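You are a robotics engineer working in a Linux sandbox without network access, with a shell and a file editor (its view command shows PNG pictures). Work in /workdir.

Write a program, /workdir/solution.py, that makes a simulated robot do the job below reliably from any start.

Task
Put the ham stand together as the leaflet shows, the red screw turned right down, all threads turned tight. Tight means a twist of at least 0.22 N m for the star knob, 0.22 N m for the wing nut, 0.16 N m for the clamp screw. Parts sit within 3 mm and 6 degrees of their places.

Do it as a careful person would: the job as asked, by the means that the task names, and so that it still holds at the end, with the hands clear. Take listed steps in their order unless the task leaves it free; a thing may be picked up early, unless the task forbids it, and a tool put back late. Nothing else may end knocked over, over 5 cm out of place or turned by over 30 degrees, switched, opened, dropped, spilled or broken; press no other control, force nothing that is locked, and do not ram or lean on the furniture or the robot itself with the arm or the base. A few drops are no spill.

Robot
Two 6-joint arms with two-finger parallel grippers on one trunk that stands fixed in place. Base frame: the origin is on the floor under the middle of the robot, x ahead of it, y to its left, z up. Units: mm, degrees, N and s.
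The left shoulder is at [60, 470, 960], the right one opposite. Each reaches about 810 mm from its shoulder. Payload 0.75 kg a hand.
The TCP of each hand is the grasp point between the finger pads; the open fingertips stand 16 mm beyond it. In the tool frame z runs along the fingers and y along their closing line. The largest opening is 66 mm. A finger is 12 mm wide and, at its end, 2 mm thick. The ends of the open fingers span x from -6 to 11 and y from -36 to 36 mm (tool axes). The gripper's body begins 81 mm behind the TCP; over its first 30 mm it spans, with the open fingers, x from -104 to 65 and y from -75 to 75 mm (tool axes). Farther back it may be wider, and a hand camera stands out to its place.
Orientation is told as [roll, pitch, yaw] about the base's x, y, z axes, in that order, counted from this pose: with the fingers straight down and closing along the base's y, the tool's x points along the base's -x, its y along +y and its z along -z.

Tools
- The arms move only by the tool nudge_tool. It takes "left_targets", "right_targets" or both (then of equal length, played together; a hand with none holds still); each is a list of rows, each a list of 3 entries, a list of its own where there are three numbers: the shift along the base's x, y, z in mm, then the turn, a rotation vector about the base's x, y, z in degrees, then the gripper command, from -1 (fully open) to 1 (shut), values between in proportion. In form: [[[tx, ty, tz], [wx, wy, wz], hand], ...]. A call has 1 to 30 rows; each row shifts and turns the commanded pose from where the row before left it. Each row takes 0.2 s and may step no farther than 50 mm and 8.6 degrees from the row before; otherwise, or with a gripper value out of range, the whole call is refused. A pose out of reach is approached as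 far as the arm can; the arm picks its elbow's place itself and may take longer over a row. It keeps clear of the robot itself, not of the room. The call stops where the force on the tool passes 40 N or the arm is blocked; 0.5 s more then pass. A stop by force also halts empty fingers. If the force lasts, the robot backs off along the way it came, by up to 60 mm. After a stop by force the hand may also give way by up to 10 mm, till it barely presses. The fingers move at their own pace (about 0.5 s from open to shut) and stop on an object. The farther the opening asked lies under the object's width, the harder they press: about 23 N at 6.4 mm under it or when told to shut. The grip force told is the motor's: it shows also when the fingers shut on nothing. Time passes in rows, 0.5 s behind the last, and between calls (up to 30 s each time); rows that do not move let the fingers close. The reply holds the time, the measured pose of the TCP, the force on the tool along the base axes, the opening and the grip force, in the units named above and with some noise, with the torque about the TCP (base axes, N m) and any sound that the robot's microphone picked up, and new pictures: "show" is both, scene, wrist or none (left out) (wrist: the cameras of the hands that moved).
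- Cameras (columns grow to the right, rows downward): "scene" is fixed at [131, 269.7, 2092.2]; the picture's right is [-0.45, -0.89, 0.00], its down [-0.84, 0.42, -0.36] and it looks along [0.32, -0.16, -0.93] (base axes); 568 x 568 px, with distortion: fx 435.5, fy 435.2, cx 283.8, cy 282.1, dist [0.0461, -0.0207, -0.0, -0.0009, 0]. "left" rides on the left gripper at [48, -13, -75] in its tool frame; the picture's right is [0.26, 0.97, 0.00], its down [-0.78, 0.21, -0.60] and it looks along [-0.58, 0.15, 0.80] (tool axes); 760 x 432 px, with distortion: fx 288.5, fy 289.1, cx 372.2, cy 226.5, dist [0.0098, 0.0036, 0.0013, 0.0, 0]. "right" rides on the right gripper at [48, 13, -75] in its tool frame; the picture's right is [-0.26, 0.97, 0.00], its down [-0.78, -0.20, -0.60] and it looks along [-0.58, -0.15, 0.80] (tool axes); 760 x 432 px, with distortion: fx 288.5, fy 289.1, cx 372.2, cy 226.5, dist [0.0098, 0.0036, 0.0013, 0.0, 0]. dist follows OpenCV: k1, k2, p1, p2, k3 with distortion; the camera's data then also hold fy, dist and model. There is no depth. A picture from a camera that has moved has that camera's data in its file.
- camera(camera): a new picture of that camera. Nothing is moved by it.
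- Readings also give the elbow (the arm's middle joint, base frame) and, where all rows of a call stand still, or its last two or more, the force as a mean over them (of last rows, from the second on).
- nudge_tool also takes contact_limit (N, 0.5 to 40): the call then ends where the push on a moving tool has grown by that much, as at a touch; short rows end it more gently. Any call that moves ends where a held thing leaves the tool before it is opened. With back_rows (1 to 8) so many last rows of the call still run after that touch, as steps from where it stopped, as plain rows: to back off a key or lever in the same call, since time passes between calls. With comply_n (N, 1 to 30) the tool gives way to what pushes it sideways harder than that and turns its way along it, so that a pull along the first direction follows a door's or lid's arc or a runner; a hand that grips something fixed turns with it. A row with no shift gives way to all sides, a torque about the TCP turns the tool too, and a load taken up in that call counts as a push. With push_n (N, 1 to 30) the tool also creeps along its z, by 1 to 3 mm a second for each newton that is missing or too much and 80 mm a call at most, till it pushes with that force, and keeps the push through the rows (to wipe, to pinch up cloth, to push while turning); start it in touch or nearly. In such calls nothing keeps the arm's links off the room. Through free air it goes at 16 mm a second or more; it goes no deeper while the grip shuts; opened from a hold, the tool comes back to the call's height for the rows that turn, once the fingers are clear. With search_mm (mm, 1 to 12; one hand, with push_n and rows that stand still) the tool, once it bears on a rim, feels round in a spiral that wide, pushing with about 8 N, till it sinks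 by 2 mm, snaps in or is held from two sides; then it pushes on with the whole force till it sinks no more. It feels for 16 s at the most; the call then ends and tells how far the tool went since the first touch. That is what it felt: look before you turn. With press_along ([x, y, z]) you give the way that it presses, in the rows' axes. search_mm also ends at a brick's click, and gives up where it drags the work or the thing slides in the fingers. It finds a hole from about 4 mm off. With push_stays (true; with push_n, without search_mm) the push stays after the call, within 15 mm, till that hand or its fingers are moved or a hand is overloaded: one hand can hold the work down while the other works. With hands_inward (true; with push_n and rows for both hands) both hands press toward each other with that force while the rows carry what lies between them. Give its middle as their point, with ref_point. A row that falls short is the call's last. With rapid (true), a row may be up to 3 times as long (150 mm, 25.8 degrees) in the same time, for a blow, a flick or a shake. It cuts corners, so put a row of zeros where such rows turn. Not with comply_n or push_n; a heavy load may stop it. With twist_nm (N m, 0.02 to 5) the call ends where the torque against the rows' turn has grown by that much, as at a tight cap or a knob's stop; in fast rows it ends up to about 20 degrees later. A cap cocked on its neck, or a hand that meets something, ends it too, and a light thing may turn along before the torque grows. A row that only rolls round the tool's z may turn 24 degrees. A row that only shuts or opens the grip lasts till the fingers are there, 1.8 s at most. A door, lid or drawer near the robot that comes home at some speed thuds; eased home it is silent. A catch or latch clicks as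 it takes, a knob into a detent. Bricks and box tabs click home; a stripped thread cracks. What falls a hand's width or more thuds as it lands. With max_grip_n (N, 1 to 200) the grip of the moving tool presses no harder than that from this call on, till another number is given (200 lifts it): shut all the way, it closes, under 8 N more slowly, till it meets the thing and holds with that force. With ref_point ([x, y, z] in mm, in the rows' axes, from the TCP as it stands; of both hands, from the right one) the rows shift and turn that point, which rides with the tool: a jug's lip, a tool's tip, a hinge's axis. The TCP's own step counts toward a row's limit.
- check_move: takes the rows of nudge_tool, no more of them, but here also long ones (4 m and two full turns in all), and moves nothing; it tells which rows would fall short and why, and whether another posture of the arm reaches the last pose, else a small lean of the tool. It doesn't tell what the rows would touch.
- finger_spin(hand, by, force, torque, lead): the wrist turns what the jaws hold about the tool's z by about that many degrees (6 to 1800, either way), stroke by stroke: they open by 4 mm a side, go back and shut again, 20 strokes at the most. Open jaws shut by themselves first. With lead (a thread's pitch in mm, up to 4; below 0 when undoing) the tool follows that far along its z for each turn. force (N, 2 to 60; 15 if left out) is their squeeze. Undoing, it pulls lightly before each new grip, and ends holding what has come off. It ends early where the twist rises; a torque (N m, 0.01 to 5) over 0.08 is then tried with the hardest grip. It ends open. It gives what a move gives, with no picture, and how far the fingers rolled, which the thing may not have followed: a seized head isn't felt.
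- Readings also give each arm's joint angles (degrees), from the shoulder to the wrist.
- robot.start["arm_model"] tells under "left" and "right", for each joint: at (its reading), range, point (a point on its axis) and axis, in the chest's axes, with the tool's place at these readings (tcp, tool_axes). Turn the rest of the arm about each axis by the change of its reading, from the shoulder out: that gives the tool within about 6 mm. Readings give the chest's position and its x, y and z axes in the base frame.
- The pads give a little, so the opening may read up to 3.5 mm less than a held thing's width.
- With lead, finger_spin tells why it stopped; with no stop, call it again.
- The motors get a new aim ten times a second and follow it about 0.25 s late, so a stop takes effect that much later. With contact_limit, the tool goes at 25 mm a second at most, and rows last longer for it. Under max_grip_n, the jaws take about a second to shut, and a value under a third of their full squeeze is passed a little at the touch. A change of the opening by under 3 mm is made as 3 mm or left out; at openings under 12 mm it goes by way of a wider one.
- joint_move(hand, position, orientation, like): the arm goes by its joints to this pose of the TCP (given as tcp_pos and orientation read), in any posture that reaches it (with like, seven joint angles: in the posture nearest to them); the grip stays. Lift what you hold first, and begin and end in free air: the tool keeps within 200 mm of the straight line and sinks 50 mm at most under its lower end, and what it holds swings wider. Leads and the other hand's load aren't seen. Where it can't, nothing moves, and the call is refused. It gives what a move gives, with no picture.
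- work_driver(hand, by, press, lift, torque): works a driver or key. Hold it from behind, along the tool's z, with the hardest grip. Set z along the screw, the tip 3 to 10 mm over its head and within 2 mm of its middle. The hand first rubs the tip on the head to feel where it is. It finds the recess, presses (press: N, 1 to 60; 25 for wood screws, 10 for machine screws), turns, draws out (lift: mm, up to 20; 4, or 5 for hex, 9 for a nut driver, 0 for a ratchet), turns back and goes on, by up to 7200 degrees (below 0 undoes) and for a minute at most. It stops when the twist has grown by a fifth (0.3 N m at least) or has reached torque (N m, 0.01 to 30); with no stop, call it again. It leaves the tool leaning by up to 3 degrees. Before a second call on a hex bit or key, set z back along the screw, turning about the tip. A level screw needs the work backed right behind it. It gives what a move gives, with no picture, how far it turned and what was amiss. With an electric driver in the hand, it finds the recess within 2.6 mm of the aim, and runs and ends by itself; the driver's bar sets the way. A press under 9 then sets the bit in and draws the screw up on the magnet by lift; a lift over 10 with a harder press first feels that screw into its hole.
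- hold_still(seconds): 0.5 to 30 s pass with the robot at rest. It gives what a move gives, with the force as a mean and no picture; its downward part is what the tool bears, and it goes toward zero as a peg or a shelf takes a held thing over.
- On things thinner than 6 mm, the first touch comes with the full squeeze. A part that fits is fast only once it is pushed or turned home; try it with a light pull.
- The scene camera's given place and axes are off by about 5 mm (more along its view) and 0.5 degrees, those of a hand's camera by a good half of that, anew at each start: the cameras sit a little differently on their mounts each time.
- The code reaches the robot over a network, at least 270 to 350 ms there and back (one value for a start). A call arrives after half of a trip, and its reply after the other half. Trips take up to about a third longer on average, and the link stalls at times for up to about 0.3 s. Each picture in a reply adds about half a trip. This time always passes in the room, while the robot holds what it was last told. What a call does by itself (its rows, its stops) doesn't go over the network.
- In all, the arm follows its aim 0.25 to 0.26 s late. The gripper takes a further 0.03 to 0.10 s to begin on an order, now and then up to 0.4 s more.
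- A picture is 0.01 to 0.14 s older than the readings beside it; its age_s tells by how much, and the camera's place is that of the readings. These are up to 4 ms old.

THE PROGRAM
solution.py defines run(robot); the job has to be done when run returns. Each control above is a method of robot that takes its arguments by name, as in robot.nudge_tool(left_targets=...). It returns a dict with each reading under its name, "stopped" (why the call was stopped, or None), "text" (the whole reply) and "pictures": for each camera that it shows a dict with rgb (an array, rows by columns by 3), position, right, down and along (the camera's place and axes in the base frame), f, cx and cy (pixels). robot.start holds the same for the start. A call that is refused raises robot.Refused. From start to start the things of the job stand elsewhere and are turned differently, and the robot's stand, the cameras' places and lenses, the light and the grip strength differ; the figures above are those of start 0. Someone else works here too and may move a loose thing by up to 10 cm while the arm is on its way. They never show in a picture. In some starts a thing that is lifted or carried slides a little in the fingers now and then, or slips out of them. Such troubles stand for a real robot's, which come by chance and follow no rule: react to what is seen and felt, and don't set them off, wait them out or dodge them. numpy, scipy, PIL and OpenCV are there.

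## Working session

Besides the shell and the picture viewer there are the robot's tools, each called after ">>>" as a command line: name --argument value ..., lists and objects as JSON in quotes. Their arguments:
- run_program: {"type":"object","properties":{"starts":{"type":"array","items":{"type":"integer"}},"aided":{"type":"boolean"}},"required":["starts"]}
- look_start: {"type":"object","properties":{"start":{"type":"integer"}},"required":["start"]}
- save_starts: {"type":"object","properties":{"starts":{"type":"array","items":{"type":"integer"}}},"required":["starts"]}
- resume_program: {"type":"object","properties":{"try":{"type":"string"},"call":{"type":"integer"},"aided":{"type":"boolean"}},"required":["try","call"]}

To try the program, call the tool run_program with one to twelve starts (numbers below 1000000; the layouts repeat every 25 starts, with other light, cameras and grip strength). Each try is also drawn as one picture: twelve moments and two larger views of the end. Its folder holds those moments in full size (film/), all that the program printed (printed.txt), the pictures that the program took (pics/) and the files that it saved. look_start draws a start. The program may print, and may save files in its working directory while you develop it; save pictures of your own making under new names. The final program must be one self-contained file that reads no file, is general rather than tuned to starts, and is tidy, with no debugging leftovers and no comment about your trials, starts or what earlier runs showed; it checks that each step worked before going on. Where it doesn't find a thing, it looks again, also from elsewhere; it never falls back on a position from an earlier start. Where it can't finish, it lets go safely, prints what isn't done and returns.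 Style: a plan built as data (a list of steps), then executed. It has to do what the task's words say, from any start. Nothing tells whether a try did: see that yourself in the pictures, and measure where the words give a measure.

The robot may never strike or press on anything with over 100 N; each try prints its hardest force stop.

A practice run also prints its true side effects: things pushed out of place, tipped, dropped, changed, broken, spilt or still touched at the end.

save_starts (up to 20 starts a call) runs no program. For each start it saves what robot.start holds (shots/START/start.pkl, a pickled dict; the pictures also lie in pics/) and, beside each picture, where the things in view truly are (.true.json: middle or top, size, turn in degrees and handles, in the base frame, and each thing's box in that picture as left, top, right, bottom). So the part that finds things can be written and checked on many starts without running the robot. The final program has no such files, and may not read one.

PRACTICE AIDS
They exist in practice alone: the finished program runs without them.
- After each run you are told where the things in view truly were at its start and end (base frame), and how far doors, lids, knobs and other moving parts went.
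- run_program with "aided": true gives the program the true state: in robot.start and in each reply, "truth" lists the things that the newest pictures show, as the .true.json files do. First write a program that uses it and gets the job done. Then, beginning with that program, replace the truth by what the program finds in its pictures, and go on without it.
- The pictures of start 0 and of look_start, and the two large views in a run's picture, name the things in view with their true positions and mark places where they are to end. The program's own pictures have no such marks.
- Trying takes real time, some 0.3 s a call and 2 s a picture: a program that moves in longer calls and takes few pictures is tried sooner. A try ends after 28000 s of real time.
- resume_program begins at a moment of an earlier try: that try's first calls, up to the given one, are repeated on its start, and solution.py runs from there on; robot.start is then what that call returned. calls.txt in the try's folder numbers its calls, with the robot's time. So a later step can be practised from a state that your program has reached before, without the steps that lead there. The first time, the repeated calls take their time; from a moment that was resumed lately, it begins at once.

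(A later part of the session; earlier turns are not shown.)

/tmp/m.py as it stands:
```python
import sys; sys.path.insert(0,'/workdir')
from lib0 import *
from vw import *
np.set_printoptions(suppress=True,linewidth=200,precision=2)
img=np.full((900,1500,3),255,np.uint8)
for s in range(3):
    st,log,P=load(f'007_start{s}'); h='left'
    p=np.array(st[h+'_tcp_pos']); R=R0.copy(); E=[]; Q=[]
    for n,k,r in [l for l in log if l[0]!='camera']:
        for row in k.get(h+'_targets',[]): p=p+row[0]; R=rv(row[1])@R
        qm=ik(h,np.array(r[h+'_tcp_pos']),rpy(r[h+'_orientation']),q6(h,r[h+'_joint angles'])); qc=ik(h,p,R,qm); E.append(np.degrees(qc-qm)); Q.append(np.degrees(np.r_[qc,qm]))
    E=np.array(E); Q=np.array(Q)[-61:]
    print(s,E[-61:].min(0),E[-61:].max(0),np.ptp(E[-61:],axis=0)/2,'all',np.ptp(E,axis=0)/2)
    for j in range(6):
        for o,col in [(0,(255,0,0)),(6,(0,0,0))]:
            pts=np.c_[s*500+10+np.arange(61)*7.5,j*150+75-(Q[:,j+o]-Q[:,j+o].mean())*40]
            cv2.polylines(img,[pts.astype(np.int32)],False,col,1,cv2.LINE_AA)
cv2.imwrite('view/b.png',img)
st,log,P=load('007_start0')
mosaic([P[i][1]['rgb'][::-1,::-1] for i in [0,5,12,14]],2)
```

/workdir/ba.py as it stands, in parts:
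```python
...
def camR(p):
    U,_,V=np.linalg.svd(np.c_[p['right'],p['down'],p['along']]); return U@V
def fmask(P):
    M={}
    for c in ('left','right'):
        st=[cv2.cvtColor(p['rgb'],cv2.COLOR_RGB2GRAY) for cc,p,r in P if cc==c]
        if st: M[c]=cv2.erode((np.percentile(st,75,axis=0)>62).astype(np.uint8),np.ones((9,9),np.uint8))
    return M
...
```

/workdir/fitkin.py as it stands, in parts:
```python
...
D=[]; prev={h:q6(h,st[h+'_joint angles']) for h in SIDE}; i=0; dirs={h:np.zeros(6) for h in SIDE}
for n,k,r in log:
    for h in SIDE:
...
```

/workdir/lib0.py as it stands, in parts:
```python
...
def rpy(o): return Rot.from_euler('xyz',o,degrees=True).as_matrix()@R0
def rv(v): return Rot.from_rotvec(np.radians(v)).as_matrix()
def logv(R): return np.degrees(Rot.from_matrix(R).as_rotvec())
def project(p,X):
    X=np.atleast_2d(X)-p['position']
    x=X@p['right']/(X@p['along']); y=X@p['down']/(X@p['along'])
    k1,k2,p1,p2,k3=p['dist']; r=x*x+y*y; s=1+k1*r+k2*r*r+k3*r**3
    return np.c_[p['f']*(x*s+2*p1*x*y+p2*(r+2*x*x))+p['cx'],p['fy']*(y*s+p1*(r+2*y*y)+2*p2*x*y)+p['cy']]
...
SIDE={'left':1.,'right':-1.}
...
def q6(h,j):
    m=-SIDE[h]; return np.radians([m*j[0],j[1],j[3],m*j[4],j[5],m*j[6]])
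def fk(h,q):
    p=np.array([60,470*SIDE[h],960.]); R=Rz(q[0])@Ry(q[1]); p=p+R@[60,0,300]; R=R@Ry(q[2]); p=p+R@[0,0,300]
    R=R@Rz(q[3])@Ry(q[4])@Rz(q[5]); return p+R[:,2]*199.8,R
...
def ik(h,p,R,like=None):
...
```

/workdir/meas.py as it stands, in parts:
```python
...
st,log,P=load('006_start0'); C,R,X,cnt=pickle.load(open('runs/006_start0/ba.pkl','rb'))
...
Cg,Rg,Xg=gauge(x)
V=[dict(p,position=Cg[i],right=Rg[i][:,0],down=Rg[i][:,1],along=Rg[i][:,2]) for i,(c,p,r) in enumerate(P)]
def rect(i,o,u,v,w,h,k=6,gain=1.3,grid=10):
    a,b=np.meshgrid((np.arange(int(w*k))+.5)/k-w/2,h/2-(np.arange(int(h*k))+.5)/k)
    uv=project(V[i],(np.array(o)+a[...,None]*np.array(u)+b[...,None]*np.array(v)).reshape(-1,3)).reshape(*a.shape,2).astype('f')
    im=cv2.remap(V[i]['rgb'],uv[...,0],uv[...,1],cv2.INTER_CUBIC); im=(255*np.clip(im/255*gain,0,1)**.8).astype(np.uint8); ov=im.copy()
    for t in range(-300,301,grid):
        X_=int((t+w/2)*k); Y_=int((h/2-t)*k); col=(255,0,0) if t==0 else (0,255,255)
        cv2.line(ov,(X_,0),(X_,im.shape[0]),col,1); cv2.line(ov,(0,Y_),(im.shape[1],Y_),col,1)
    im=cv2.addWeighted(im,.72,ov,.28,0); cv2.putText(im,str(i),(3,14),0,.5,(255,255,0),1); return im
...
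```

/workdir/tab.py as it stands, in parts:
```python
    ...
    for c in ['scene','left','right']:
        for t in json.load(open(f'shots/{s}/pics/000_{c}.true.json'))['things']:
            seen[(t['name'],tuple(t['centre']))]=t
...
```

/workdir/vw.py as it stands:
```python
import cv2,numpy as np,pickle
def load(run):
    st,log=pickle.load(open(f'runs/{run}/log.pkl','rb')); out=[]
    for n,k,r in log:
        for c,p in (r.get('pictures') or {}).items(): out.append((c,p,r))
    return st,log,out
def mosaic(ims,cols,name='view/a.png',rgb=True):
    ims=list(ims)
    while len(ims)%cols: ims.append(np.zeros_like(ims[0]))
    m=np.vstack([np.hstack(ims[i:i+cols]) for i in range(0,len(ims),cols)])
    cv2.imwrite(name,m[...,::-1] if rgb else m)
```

View /workdir/view/b.png

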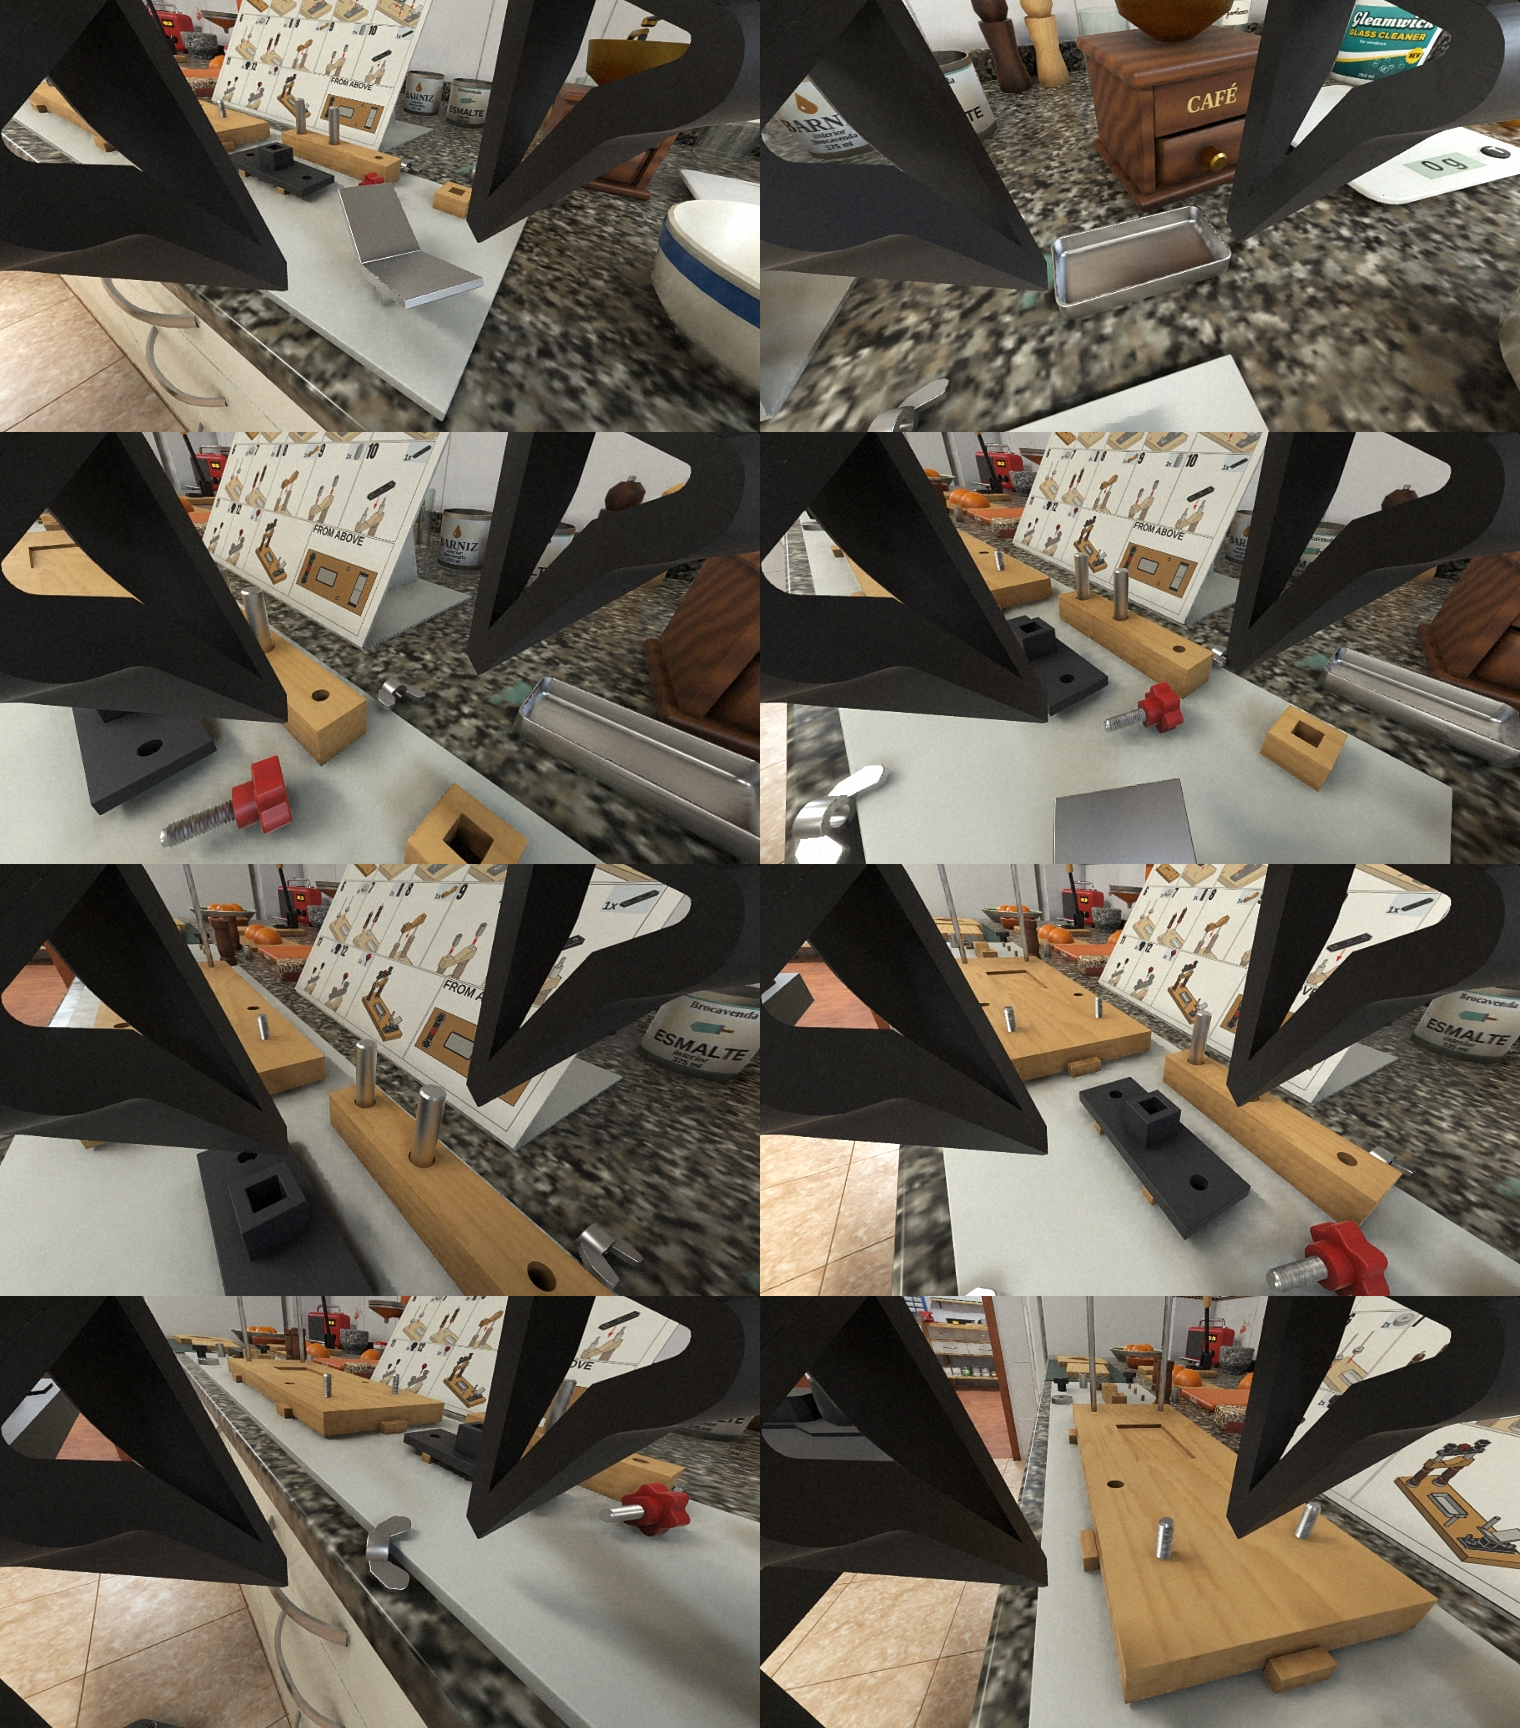

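View /workdir/view/a.png

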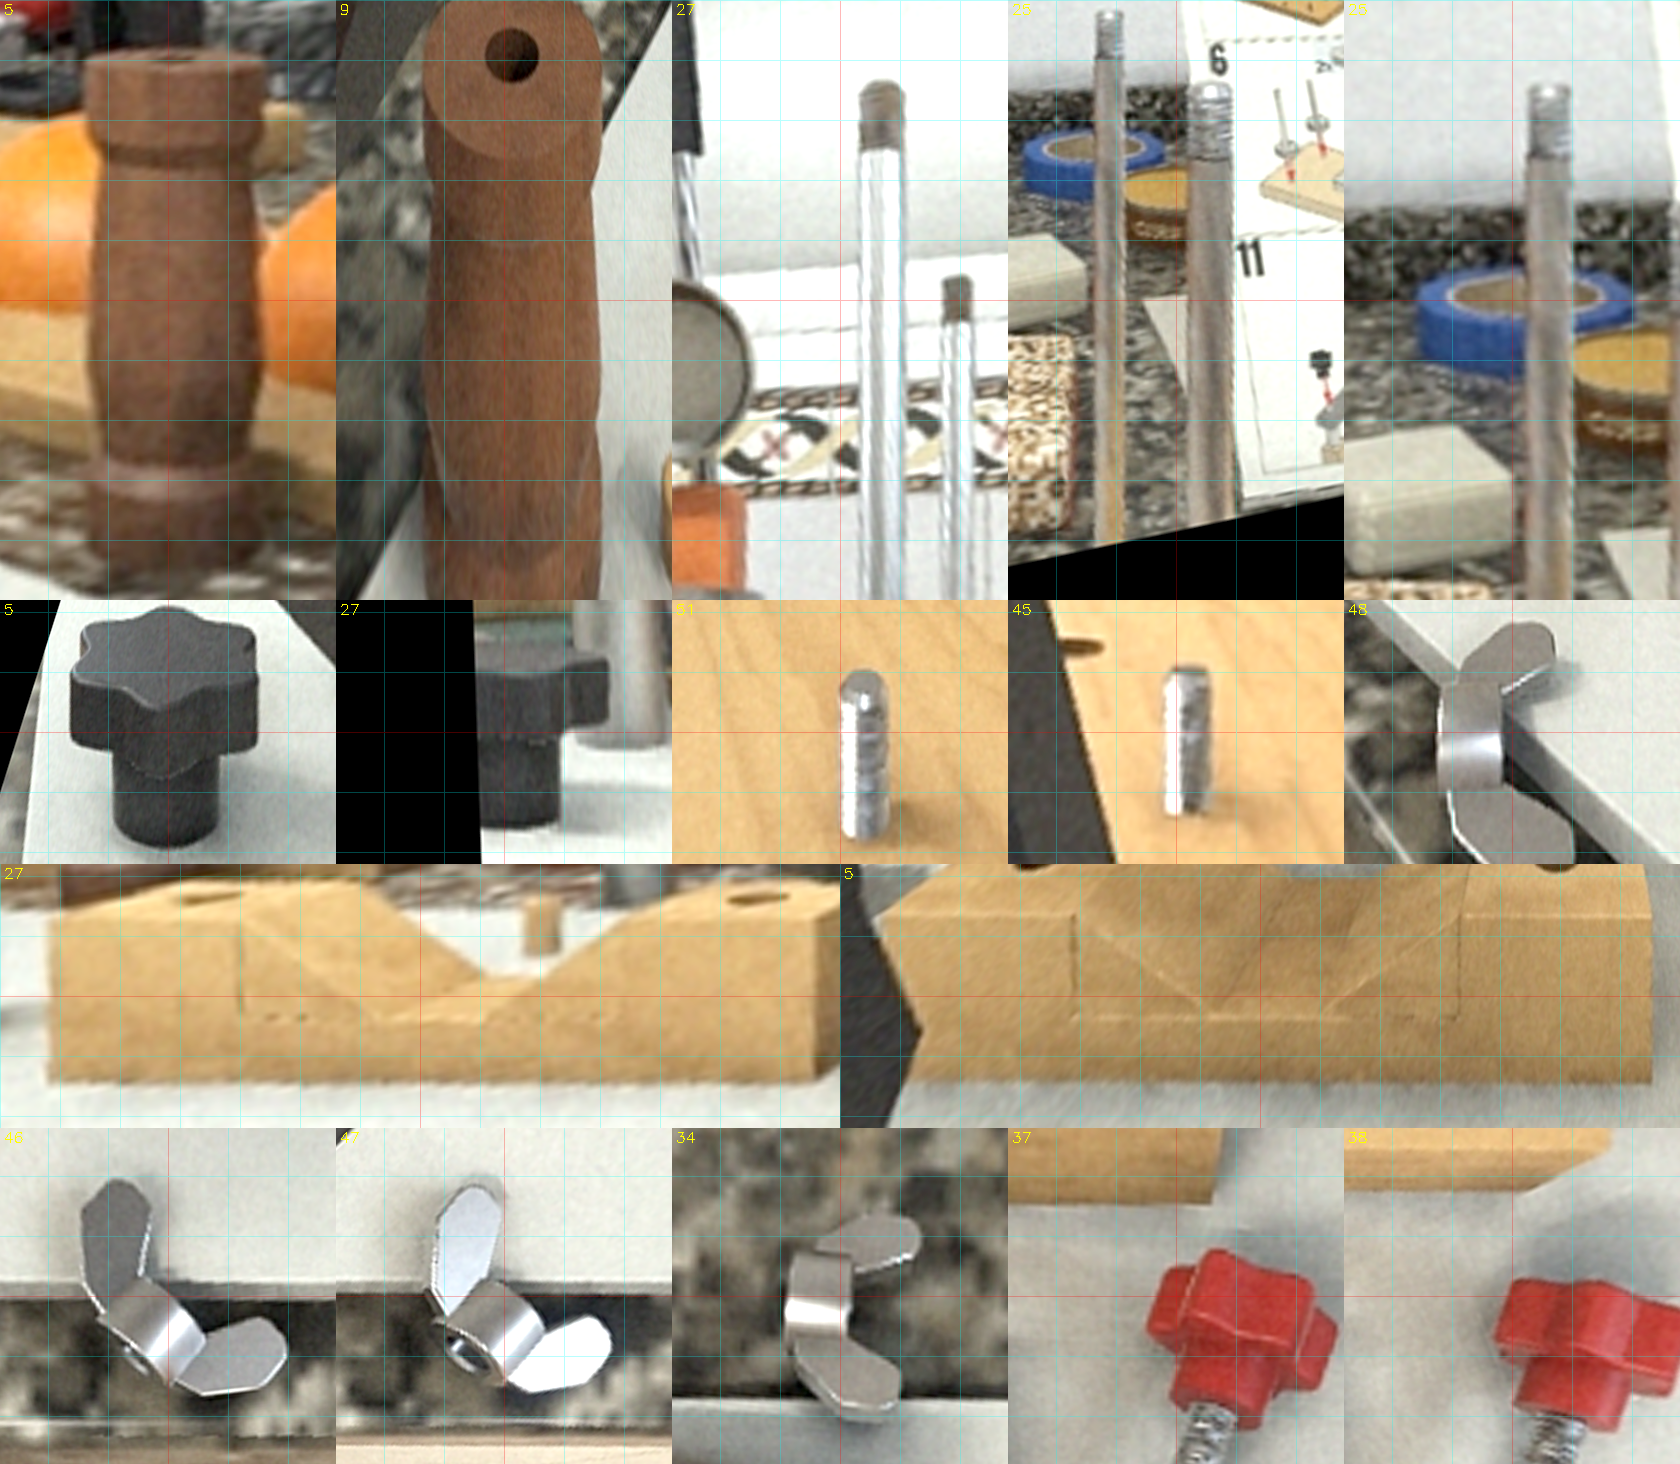

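```bash
cd /workdir; rm -f view/*.png; sed -i "s/    for n,k,r in log:/    for n,k,r in [l for l in log if l[0]!='camera']:/" /tmp/m.py; sed -i 's/\[0,5,6,9,12,14,13,16\]/[0,5,12,14]/' /tmp/m.py; python3 /tmp/m.py
```

```text
0 [-0.71 -0.71 -0.85 -0.34 -1.66 -0.85] [ 0.24  0.23  0.45  0.54 -0.89  0.54] [0.48 0.47 0.65 0.44 0.38 0.7 ] all [0.48 0.79 1.16 0.68 0.43 0.96]
1 [-0.67 -1.62  0.13 -0.26 -2.35 -0.83] [ 0.38 -0.26  1.4   0.36 -1.27  0.33] [0.53 0.68 0.64 0.31 0.54 0.58] all [0.69 0.68 0.82 0.43 0.72 0.73]
2 [-0.19 -1.49  0.07 -1.03 -1.96  0.02] [ 0.67 -0.29  1.39 -0.41 -1.47  1.23] [0.43 0.6  0.66 0.31 0.24 0.61] all [0.49 0.7  0.8  0.76 0.61 1.23]
```

View /workdir/view/b.png

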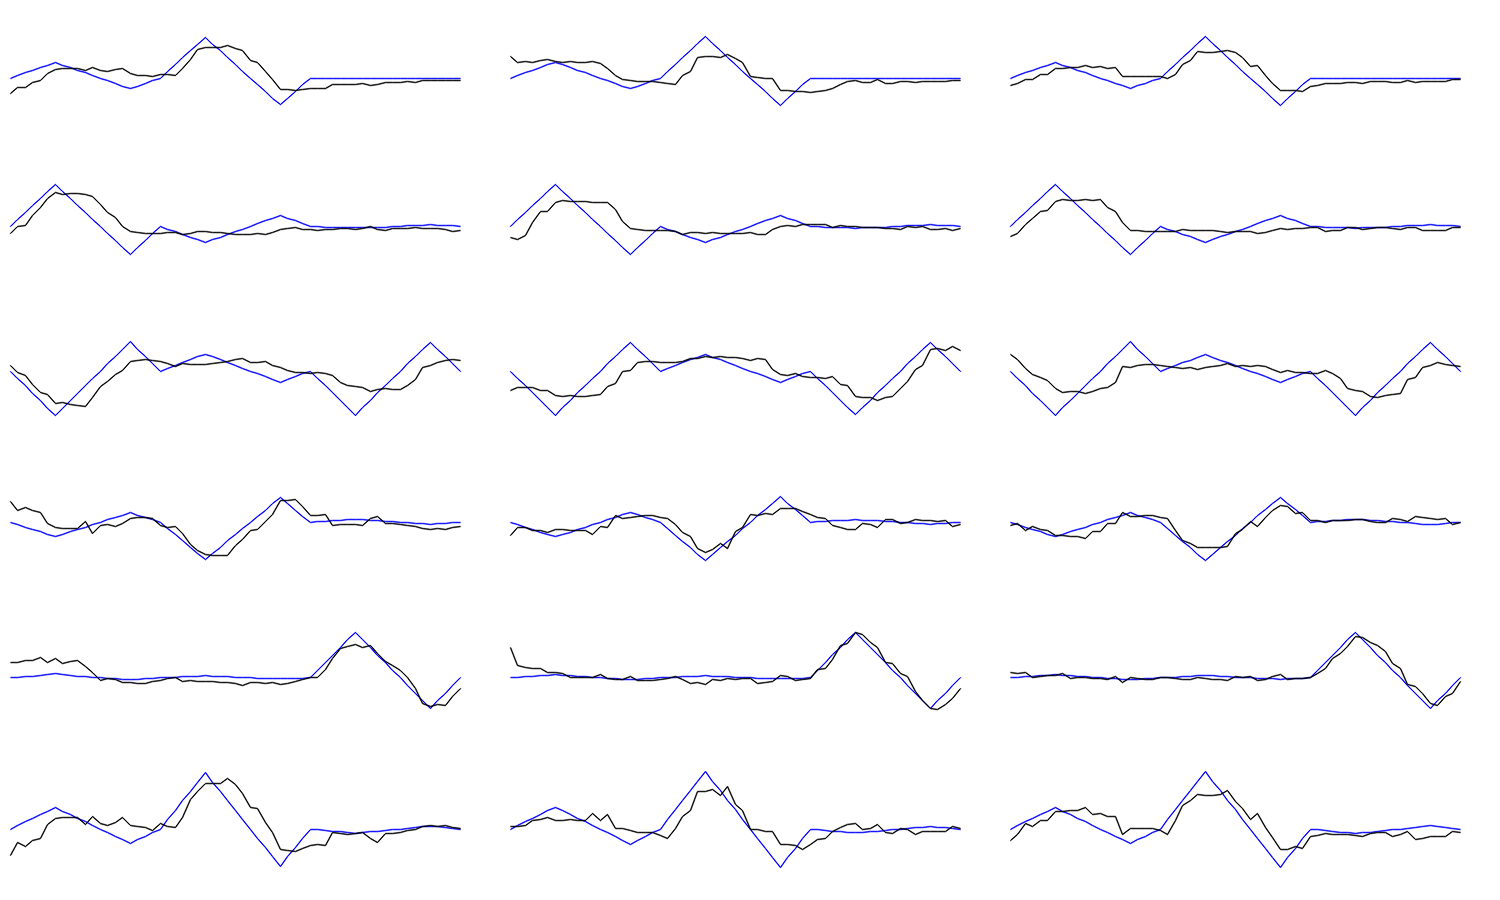

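View /workdir/view/a.png

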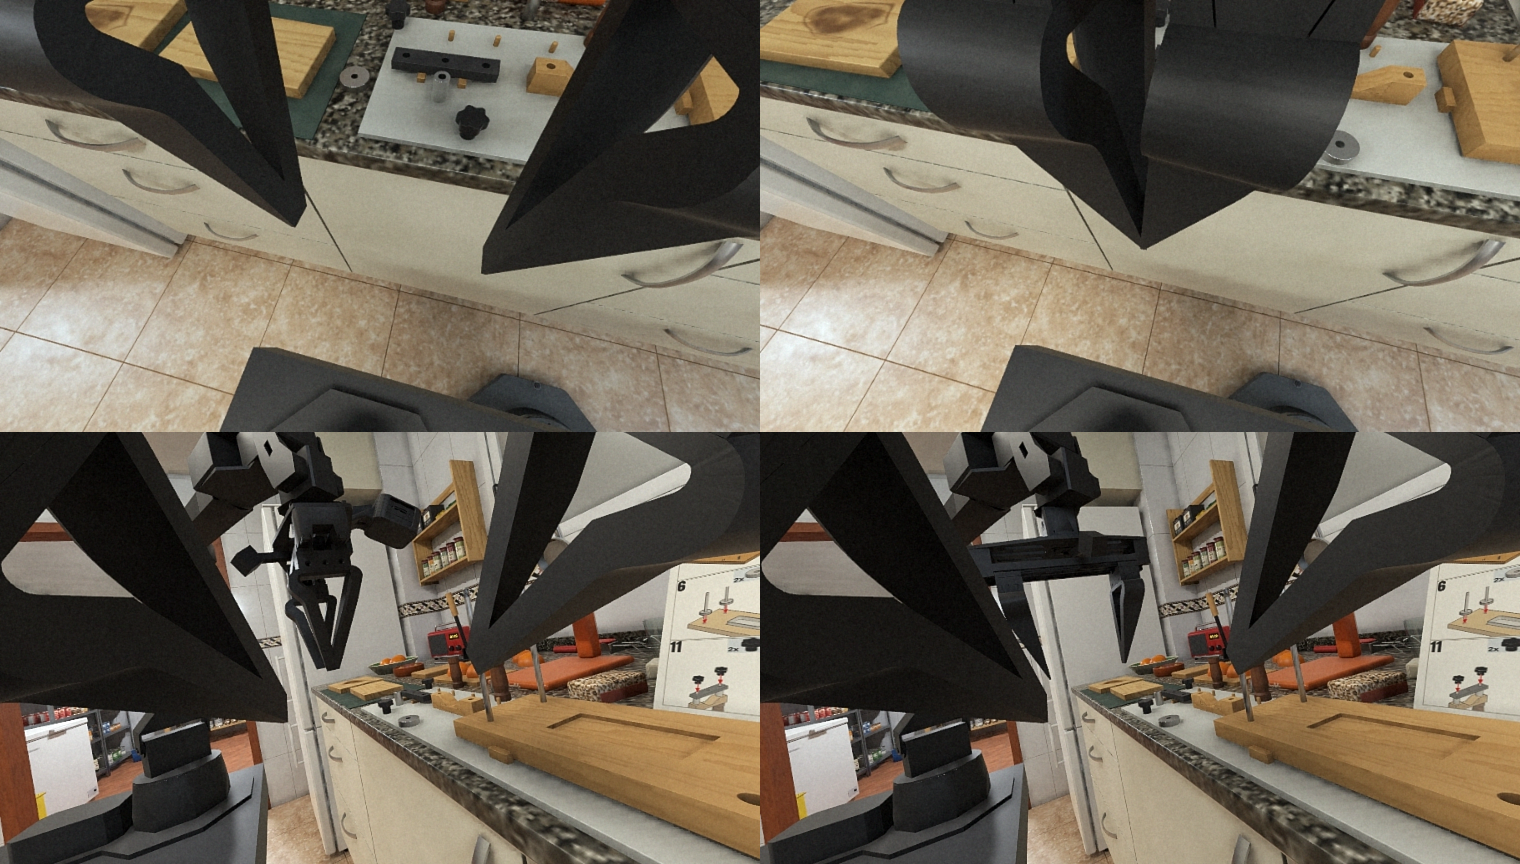

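```bash
cd /workdir; rm -f view/*.png
cat > cal0.py <<'E'
from meas import *
from scipy.optimize import least_squares
np.set_printoptions(suppress=True,linewidth=200,precision=2)
CAL={}
def rq(h,r): return ik(h,np.array(r[h+'_tcp_pos']),rpy(r[h+'_orientation']),q6(h,r[h+'_joint angles']))
for h in SIDE:
    I=[i for i,(c,p,r) in enumerate(P) if c==h and cnt[i]>40]
    mp=np.mean([rpy(P[i][2][h+'_orientation']).T@(P[i][1]['position']-P[i][2][h+'_tcp_pos']) for i in I],0)
    mR=Rot.from_matrix([rpy(P[i][2][h+'_orientation']).T@camR(P[i][1]) for i in I]).mean().as_matrix()
    def res(a):
        o=[]
        for i in I:
            p,Rt=fk(h,rq(h,P[i][2])+np.radians(a[:6])); o.append(np.r_[p+Rt@(mp+a[6:9])+a[12:15]-Cg[i],3*logv(Rt@rv(a[9:12])@mR@Rg[i].T)])
        return np.r_[np.ravel(o),a*np.array([.1]*6+[.05]*3+[1.5]*3+[.1]*3)]
    s=least_squares(res,np.zeros(15)); a=s.x; print(h,mp,a,res(a)[:-15].reshape(-1,6).std(0)); CAL[h]=(a,mp+a[6:9],rv(a[9:12])@mR)
def truepose(h,r):
    a=CAL[h][0]; p,R=fk(h,rq(h,r)+np.radians(a[:6])); return p+a[12:15],R
def truecam(h,r,pic):
    p,R=truepose(h,r); Q=R@CAL[h][2]; return dict(pic,position=p+R@CAL[h][1],right=Q[:,0],down=Q[:,1],along=Q[:,2])
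if __name__=='__main__':
    pickle.dump(CAL,open('cal0.pkl','wb'))
    _,lg,_=load('007_start0'); ims=[]; n=0
    for nm,k,r in lg:
        if nm!='camera': last=r; continue
        V.append(truecam('right',last,r['pictures']['right'])); p,R=truepose('left',last); d=R.T@(p-V[-1]['position']); n+=1
        if n in (1,7): ims.append(rect(len(V)-1,p+R@[-20,0,-85],R[:,0],-R[:,2],210,220,4,gain=2.5))
        if n in (3,5): ims.append(rect(len(V)-1,p+R@[0,0,-85],R[:,1],-R[:,2],210,220,4,gain=2.5))
    mosaic(ims,2)
E
python3 cal0.py
```

```text
left [ 47.94 -13.1  -75.02] [-0.13 -0.1   0.08 -0.39 -0.06  1.08  4.92 -0.03  2.35  0.04  0.34  0.    0.19  0.88 -0.23] [0.27 0.43 0.29 0.18 0.27 0.31]
right [ 48.39  12.7  -74.55] [-0.45  0.01  0.02  0.85  0.78 -2.95  0.26 -1.6  -0.23  0.06 -0.02 -0.01 -0.24 -0.56 -0.78] [0.25 0.27 0.45 0.19 0.3  0.28]
```

View /workdir/view/a.png

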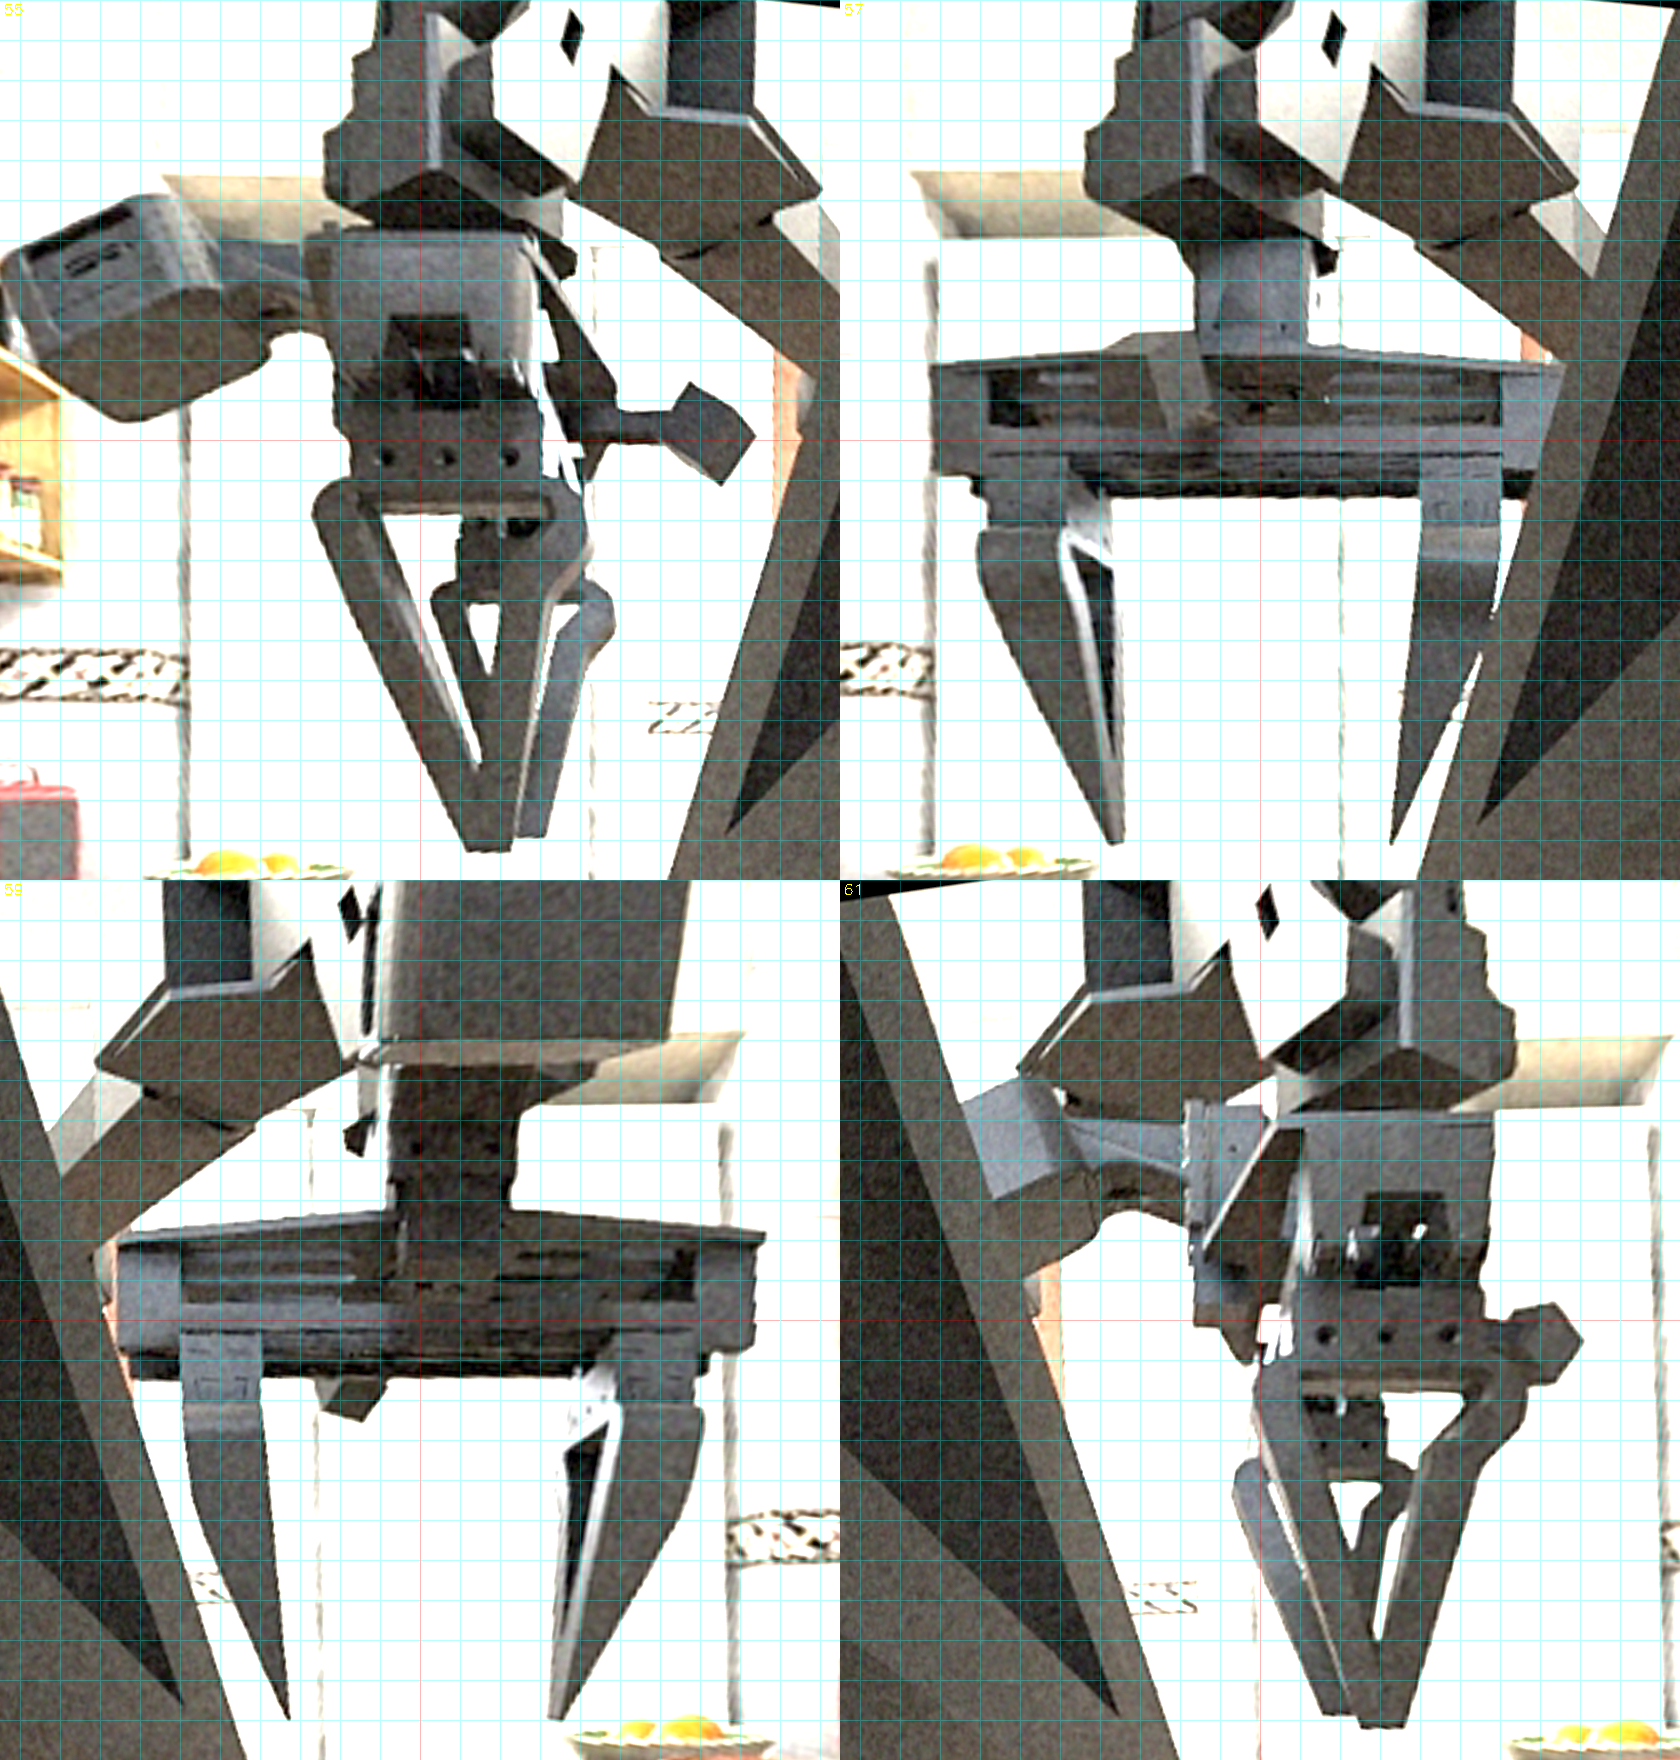

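```bash
cd /workdir; rm -f view/*.png
cat > /tmp/m.py <<'E'
import sys,json; sys.path.insert(0,'/workdir')
from lib0 import *
from vw import *
ims=[]; BP={}
for s in range(25):
    d=pickle.load(open(f'shots/{s}/start.pkl','rb')); p=d['pictures']['scene']
    pin=[t for c in ['scene','left','right'] for t in json.load(open(f'shots/{s}/pics/000_{c}.true.json'))['things'] if t['name']=='steady pin']
    b=np.array([pin[0]['centre'][0]-72,max(t['centre'][1] for t in pin)+275]); BP[s]=b.tolist()
    X,Y=np.meshgrid(np.arange(450,-160,-2.),np.arange(820,-860,-2.),indexing='ij')
    uv=project(p,np.c_[X.ravel()+b[0],Y.ravel()+b[1],np.full(X.size,905)]).reshape(*X.shape,2).astype('f')
    im=cv2.remap(p['rgb'],uv[...,0],uv[...,1],cv2.INTER_CUBIC); cv2.putText(im,str(s),(5,20),0,.7,(255,255,0),2); ims.append(im)
print(BP); json.dump(BP,open('boards.json','w'))
mosaic([ims[i] for i in [0,2,3,6,7,12,16,19]]+[np.median(ims,0).astype(np.uint8)],2)
E
python3 /tmp/m.py
```

```text
{0: [521.0, 5.0], 1: [471.0, 5.0], 2: [421.0, 105.0], 3: [471.0, 55.0], 4: [421.0, -45.0], 5: [421.0, 105.0], 6: [421.0, 105.0], 7: [571.0, 55.0], 8: [471.0, 5.0], 9: [421.0, 5.0], 10: [471.0, 105.0], 11: [371.0, 105.0], 12: [471.0, 5.0], 13: [521.0, -45.0], 14: [421.0, 105.0], 15: [421.0, 105.0], 16: [521.0, -45.0], 17: [421.0, 55.0], 18: [471.0, 5.0], 19: [371.0, 205.0], 20: [421.0, 55.0], 21: [521.0, 5.0], 22: [521.0, 55.0], 23: [471.0, 5.0], 24: [421.0, 105.0]}
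```

View /workdir/view/a.png

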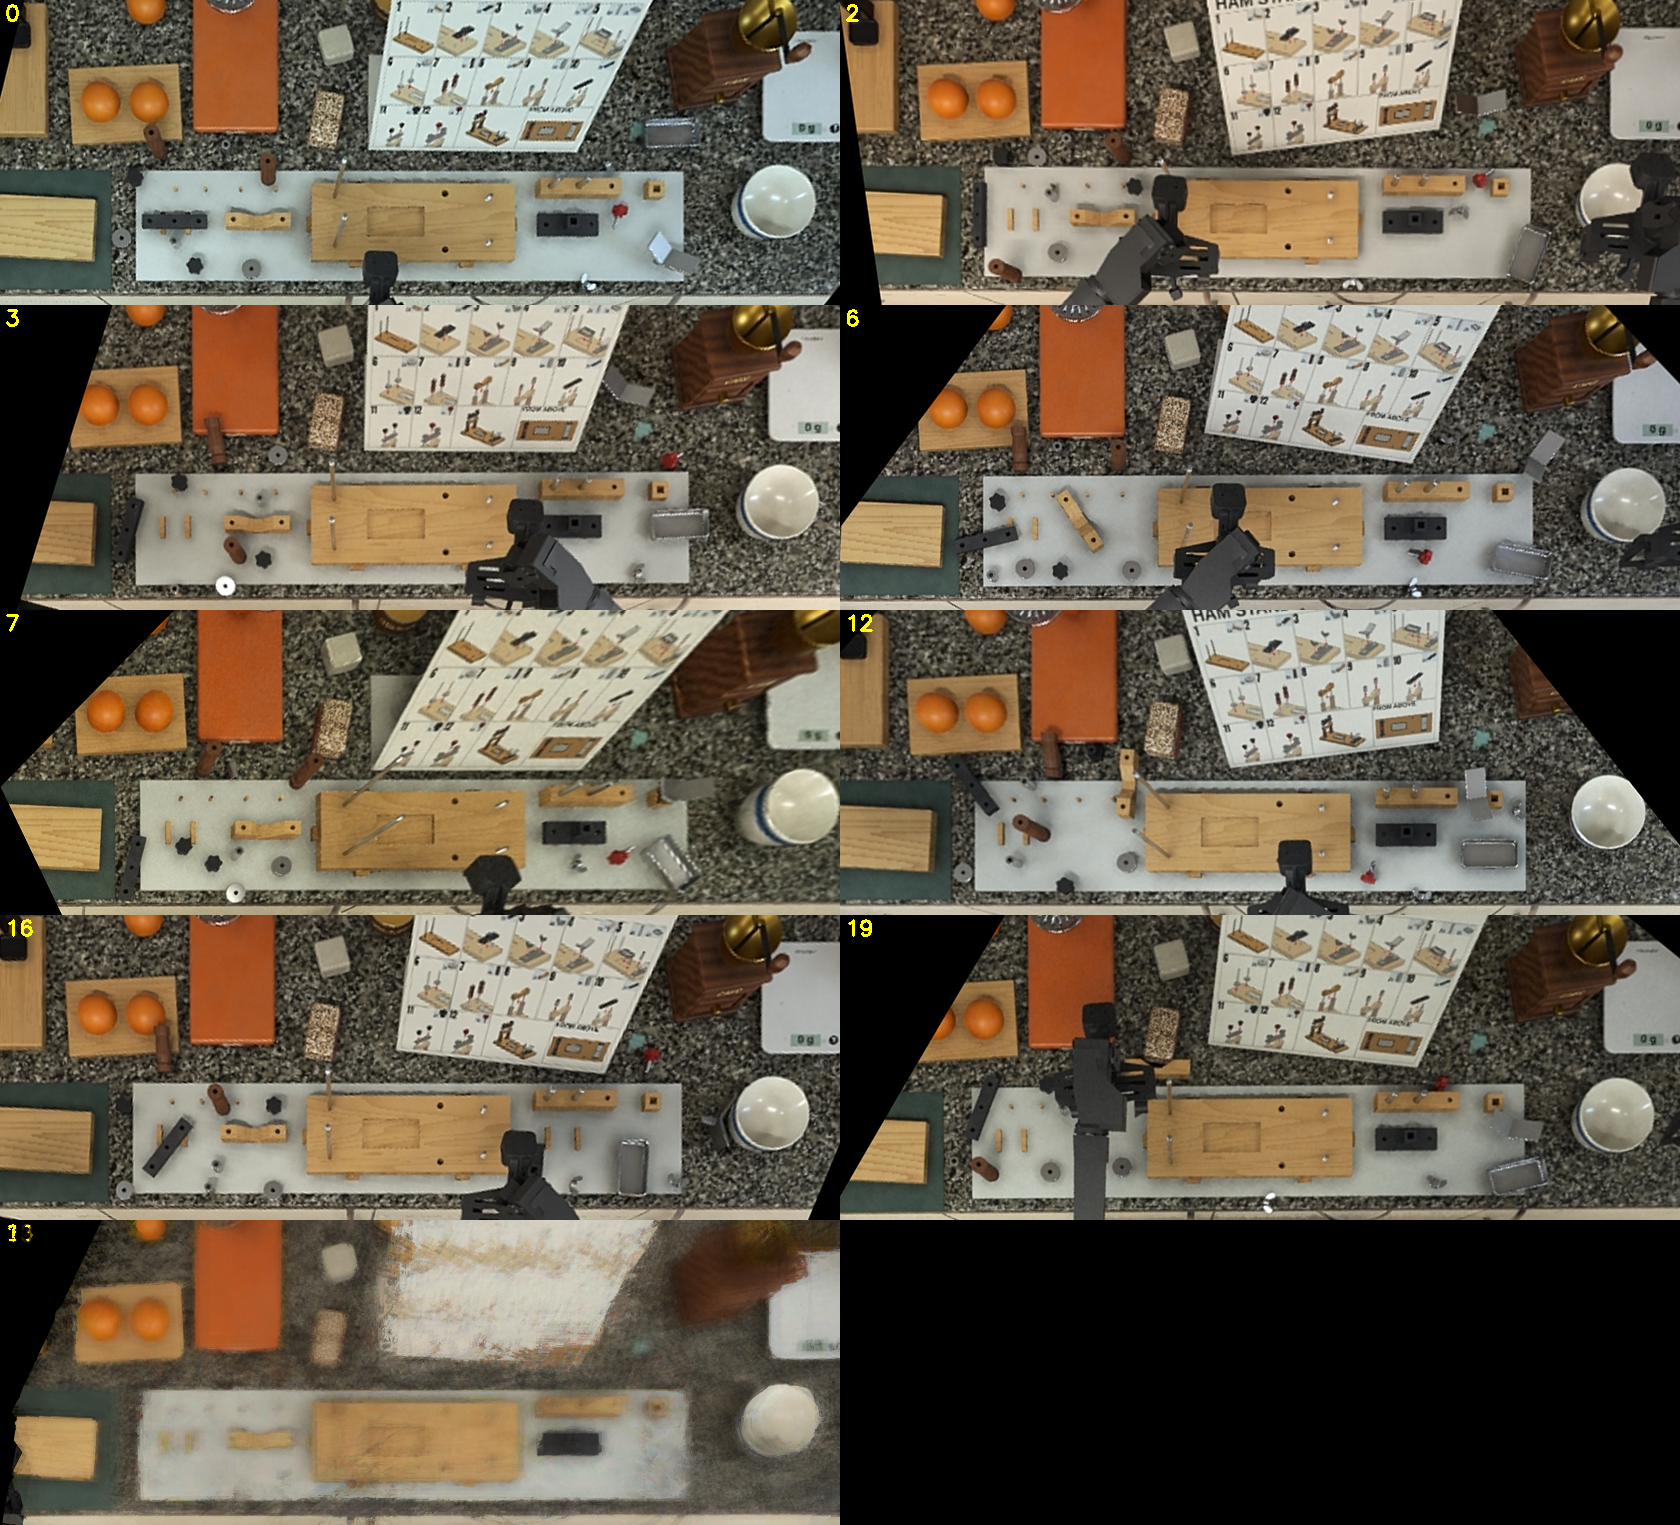

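```bash
cd /workdir; rm -f view/*.png
cat > /tmp/m.py <<'E'
import sys; sys.path.insert(0,'/workdir')
from meas import *
def top(o,w,h,k,idx,grid):
    a,b=np.meshgrid((np.arange(int(w*k))+.5)/k-w/2,h/2-(np.arange(int(h*k))+.5)/k); X=np.array(o)+np.c_[b.ravel(),-a.ravel(),0*a.ravel()]
    M=fmask(P); out=np.zeros((a.size,3),np.uint8); bs=np.full(a.size,1e9)
    for i in idx:
        uv=project(V[i],X); d=X-V[i]['position']; z=d@V[i]['along']; u=np.clip(uv,0,[759,431]).astype(int)
        ok=(z>20)&(abs(uv-u)<1).all(1)&(cv2.erode(M[P[i][0]],np.ones((25,25)))[u[:,1],u[:,0]]>0); s=np.where(ok,(d**2).sum(1)/d[:,2]**2*z**.3,1e9)
        m=s<bs; bs[m]=s[m]; out[m]=cv2.remap(V[i]['rgb'],uv[:,0].reshape(a.shape).astype('f'),uv[:,1].reshape(a.shape).astype('f'),cv2.INTER_CUBIC).reshape(-1,3)[m]
    im=np.clip(out.reshape(*a.shape,3)*1.3,0,255).astype(np.uint8); ov=im.copy()
    for t in range(-900,901,grid):
        u=int((o[1]-5-t+w/2)*k); v=int((h/2+o[0]-521-t)*k)
        cv2.line(ov,(u,0),(u,9999),(0,255,255),1); cv2.line(ov,(0,v),(9999,v),(0,255,255),1)
        cv2.putText(im,str(t),(u+1,12),0,.4,(255,255,0),1); cv2.putText(im,str(t),(0,v-2),0,.4,(255,255,0),1)
    return cv2.addWeighted(im,.75,ov,.25,0)
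ims=[top((611,445,908),560,480,1.5,range(28),50),top((611,-495,908),560,480,1.5,range(28,55),50)]
a=np.hstack(ims)
b=top((521,5,930),560,180,3,[24,26,49,50,52,53,51,3,43],20)
u=np.array([np.cos(np.radians(56)),np.sin(np.radians(56)),0]); n=np.array([u[1],-u[0],0])
c=np.hstack([rect(i,np.array([453,-494,936.])+n*s,u,[0,0,1],112,70,5) for i,s in [(33,19),(30,-19),(28,-19)]])
cv2.imwrite('view/a.png',np.vstack([a,b,c])[...,::-1])
E
python3 /tmp/m.py
```

```text
/tmp/m.py:8: RuntimeWarning: invalid value encountered in power
  ok=(z>20)&(abs(uv-u)<1).all(1)&(cv2.erode(M[P[i][0]],np.ones((25,25)))[u[:,1],u[:,0]]>0); s=np.where(ok,(d**2).sum(1)/d[:,2]**2*z**.3,1e9)
```

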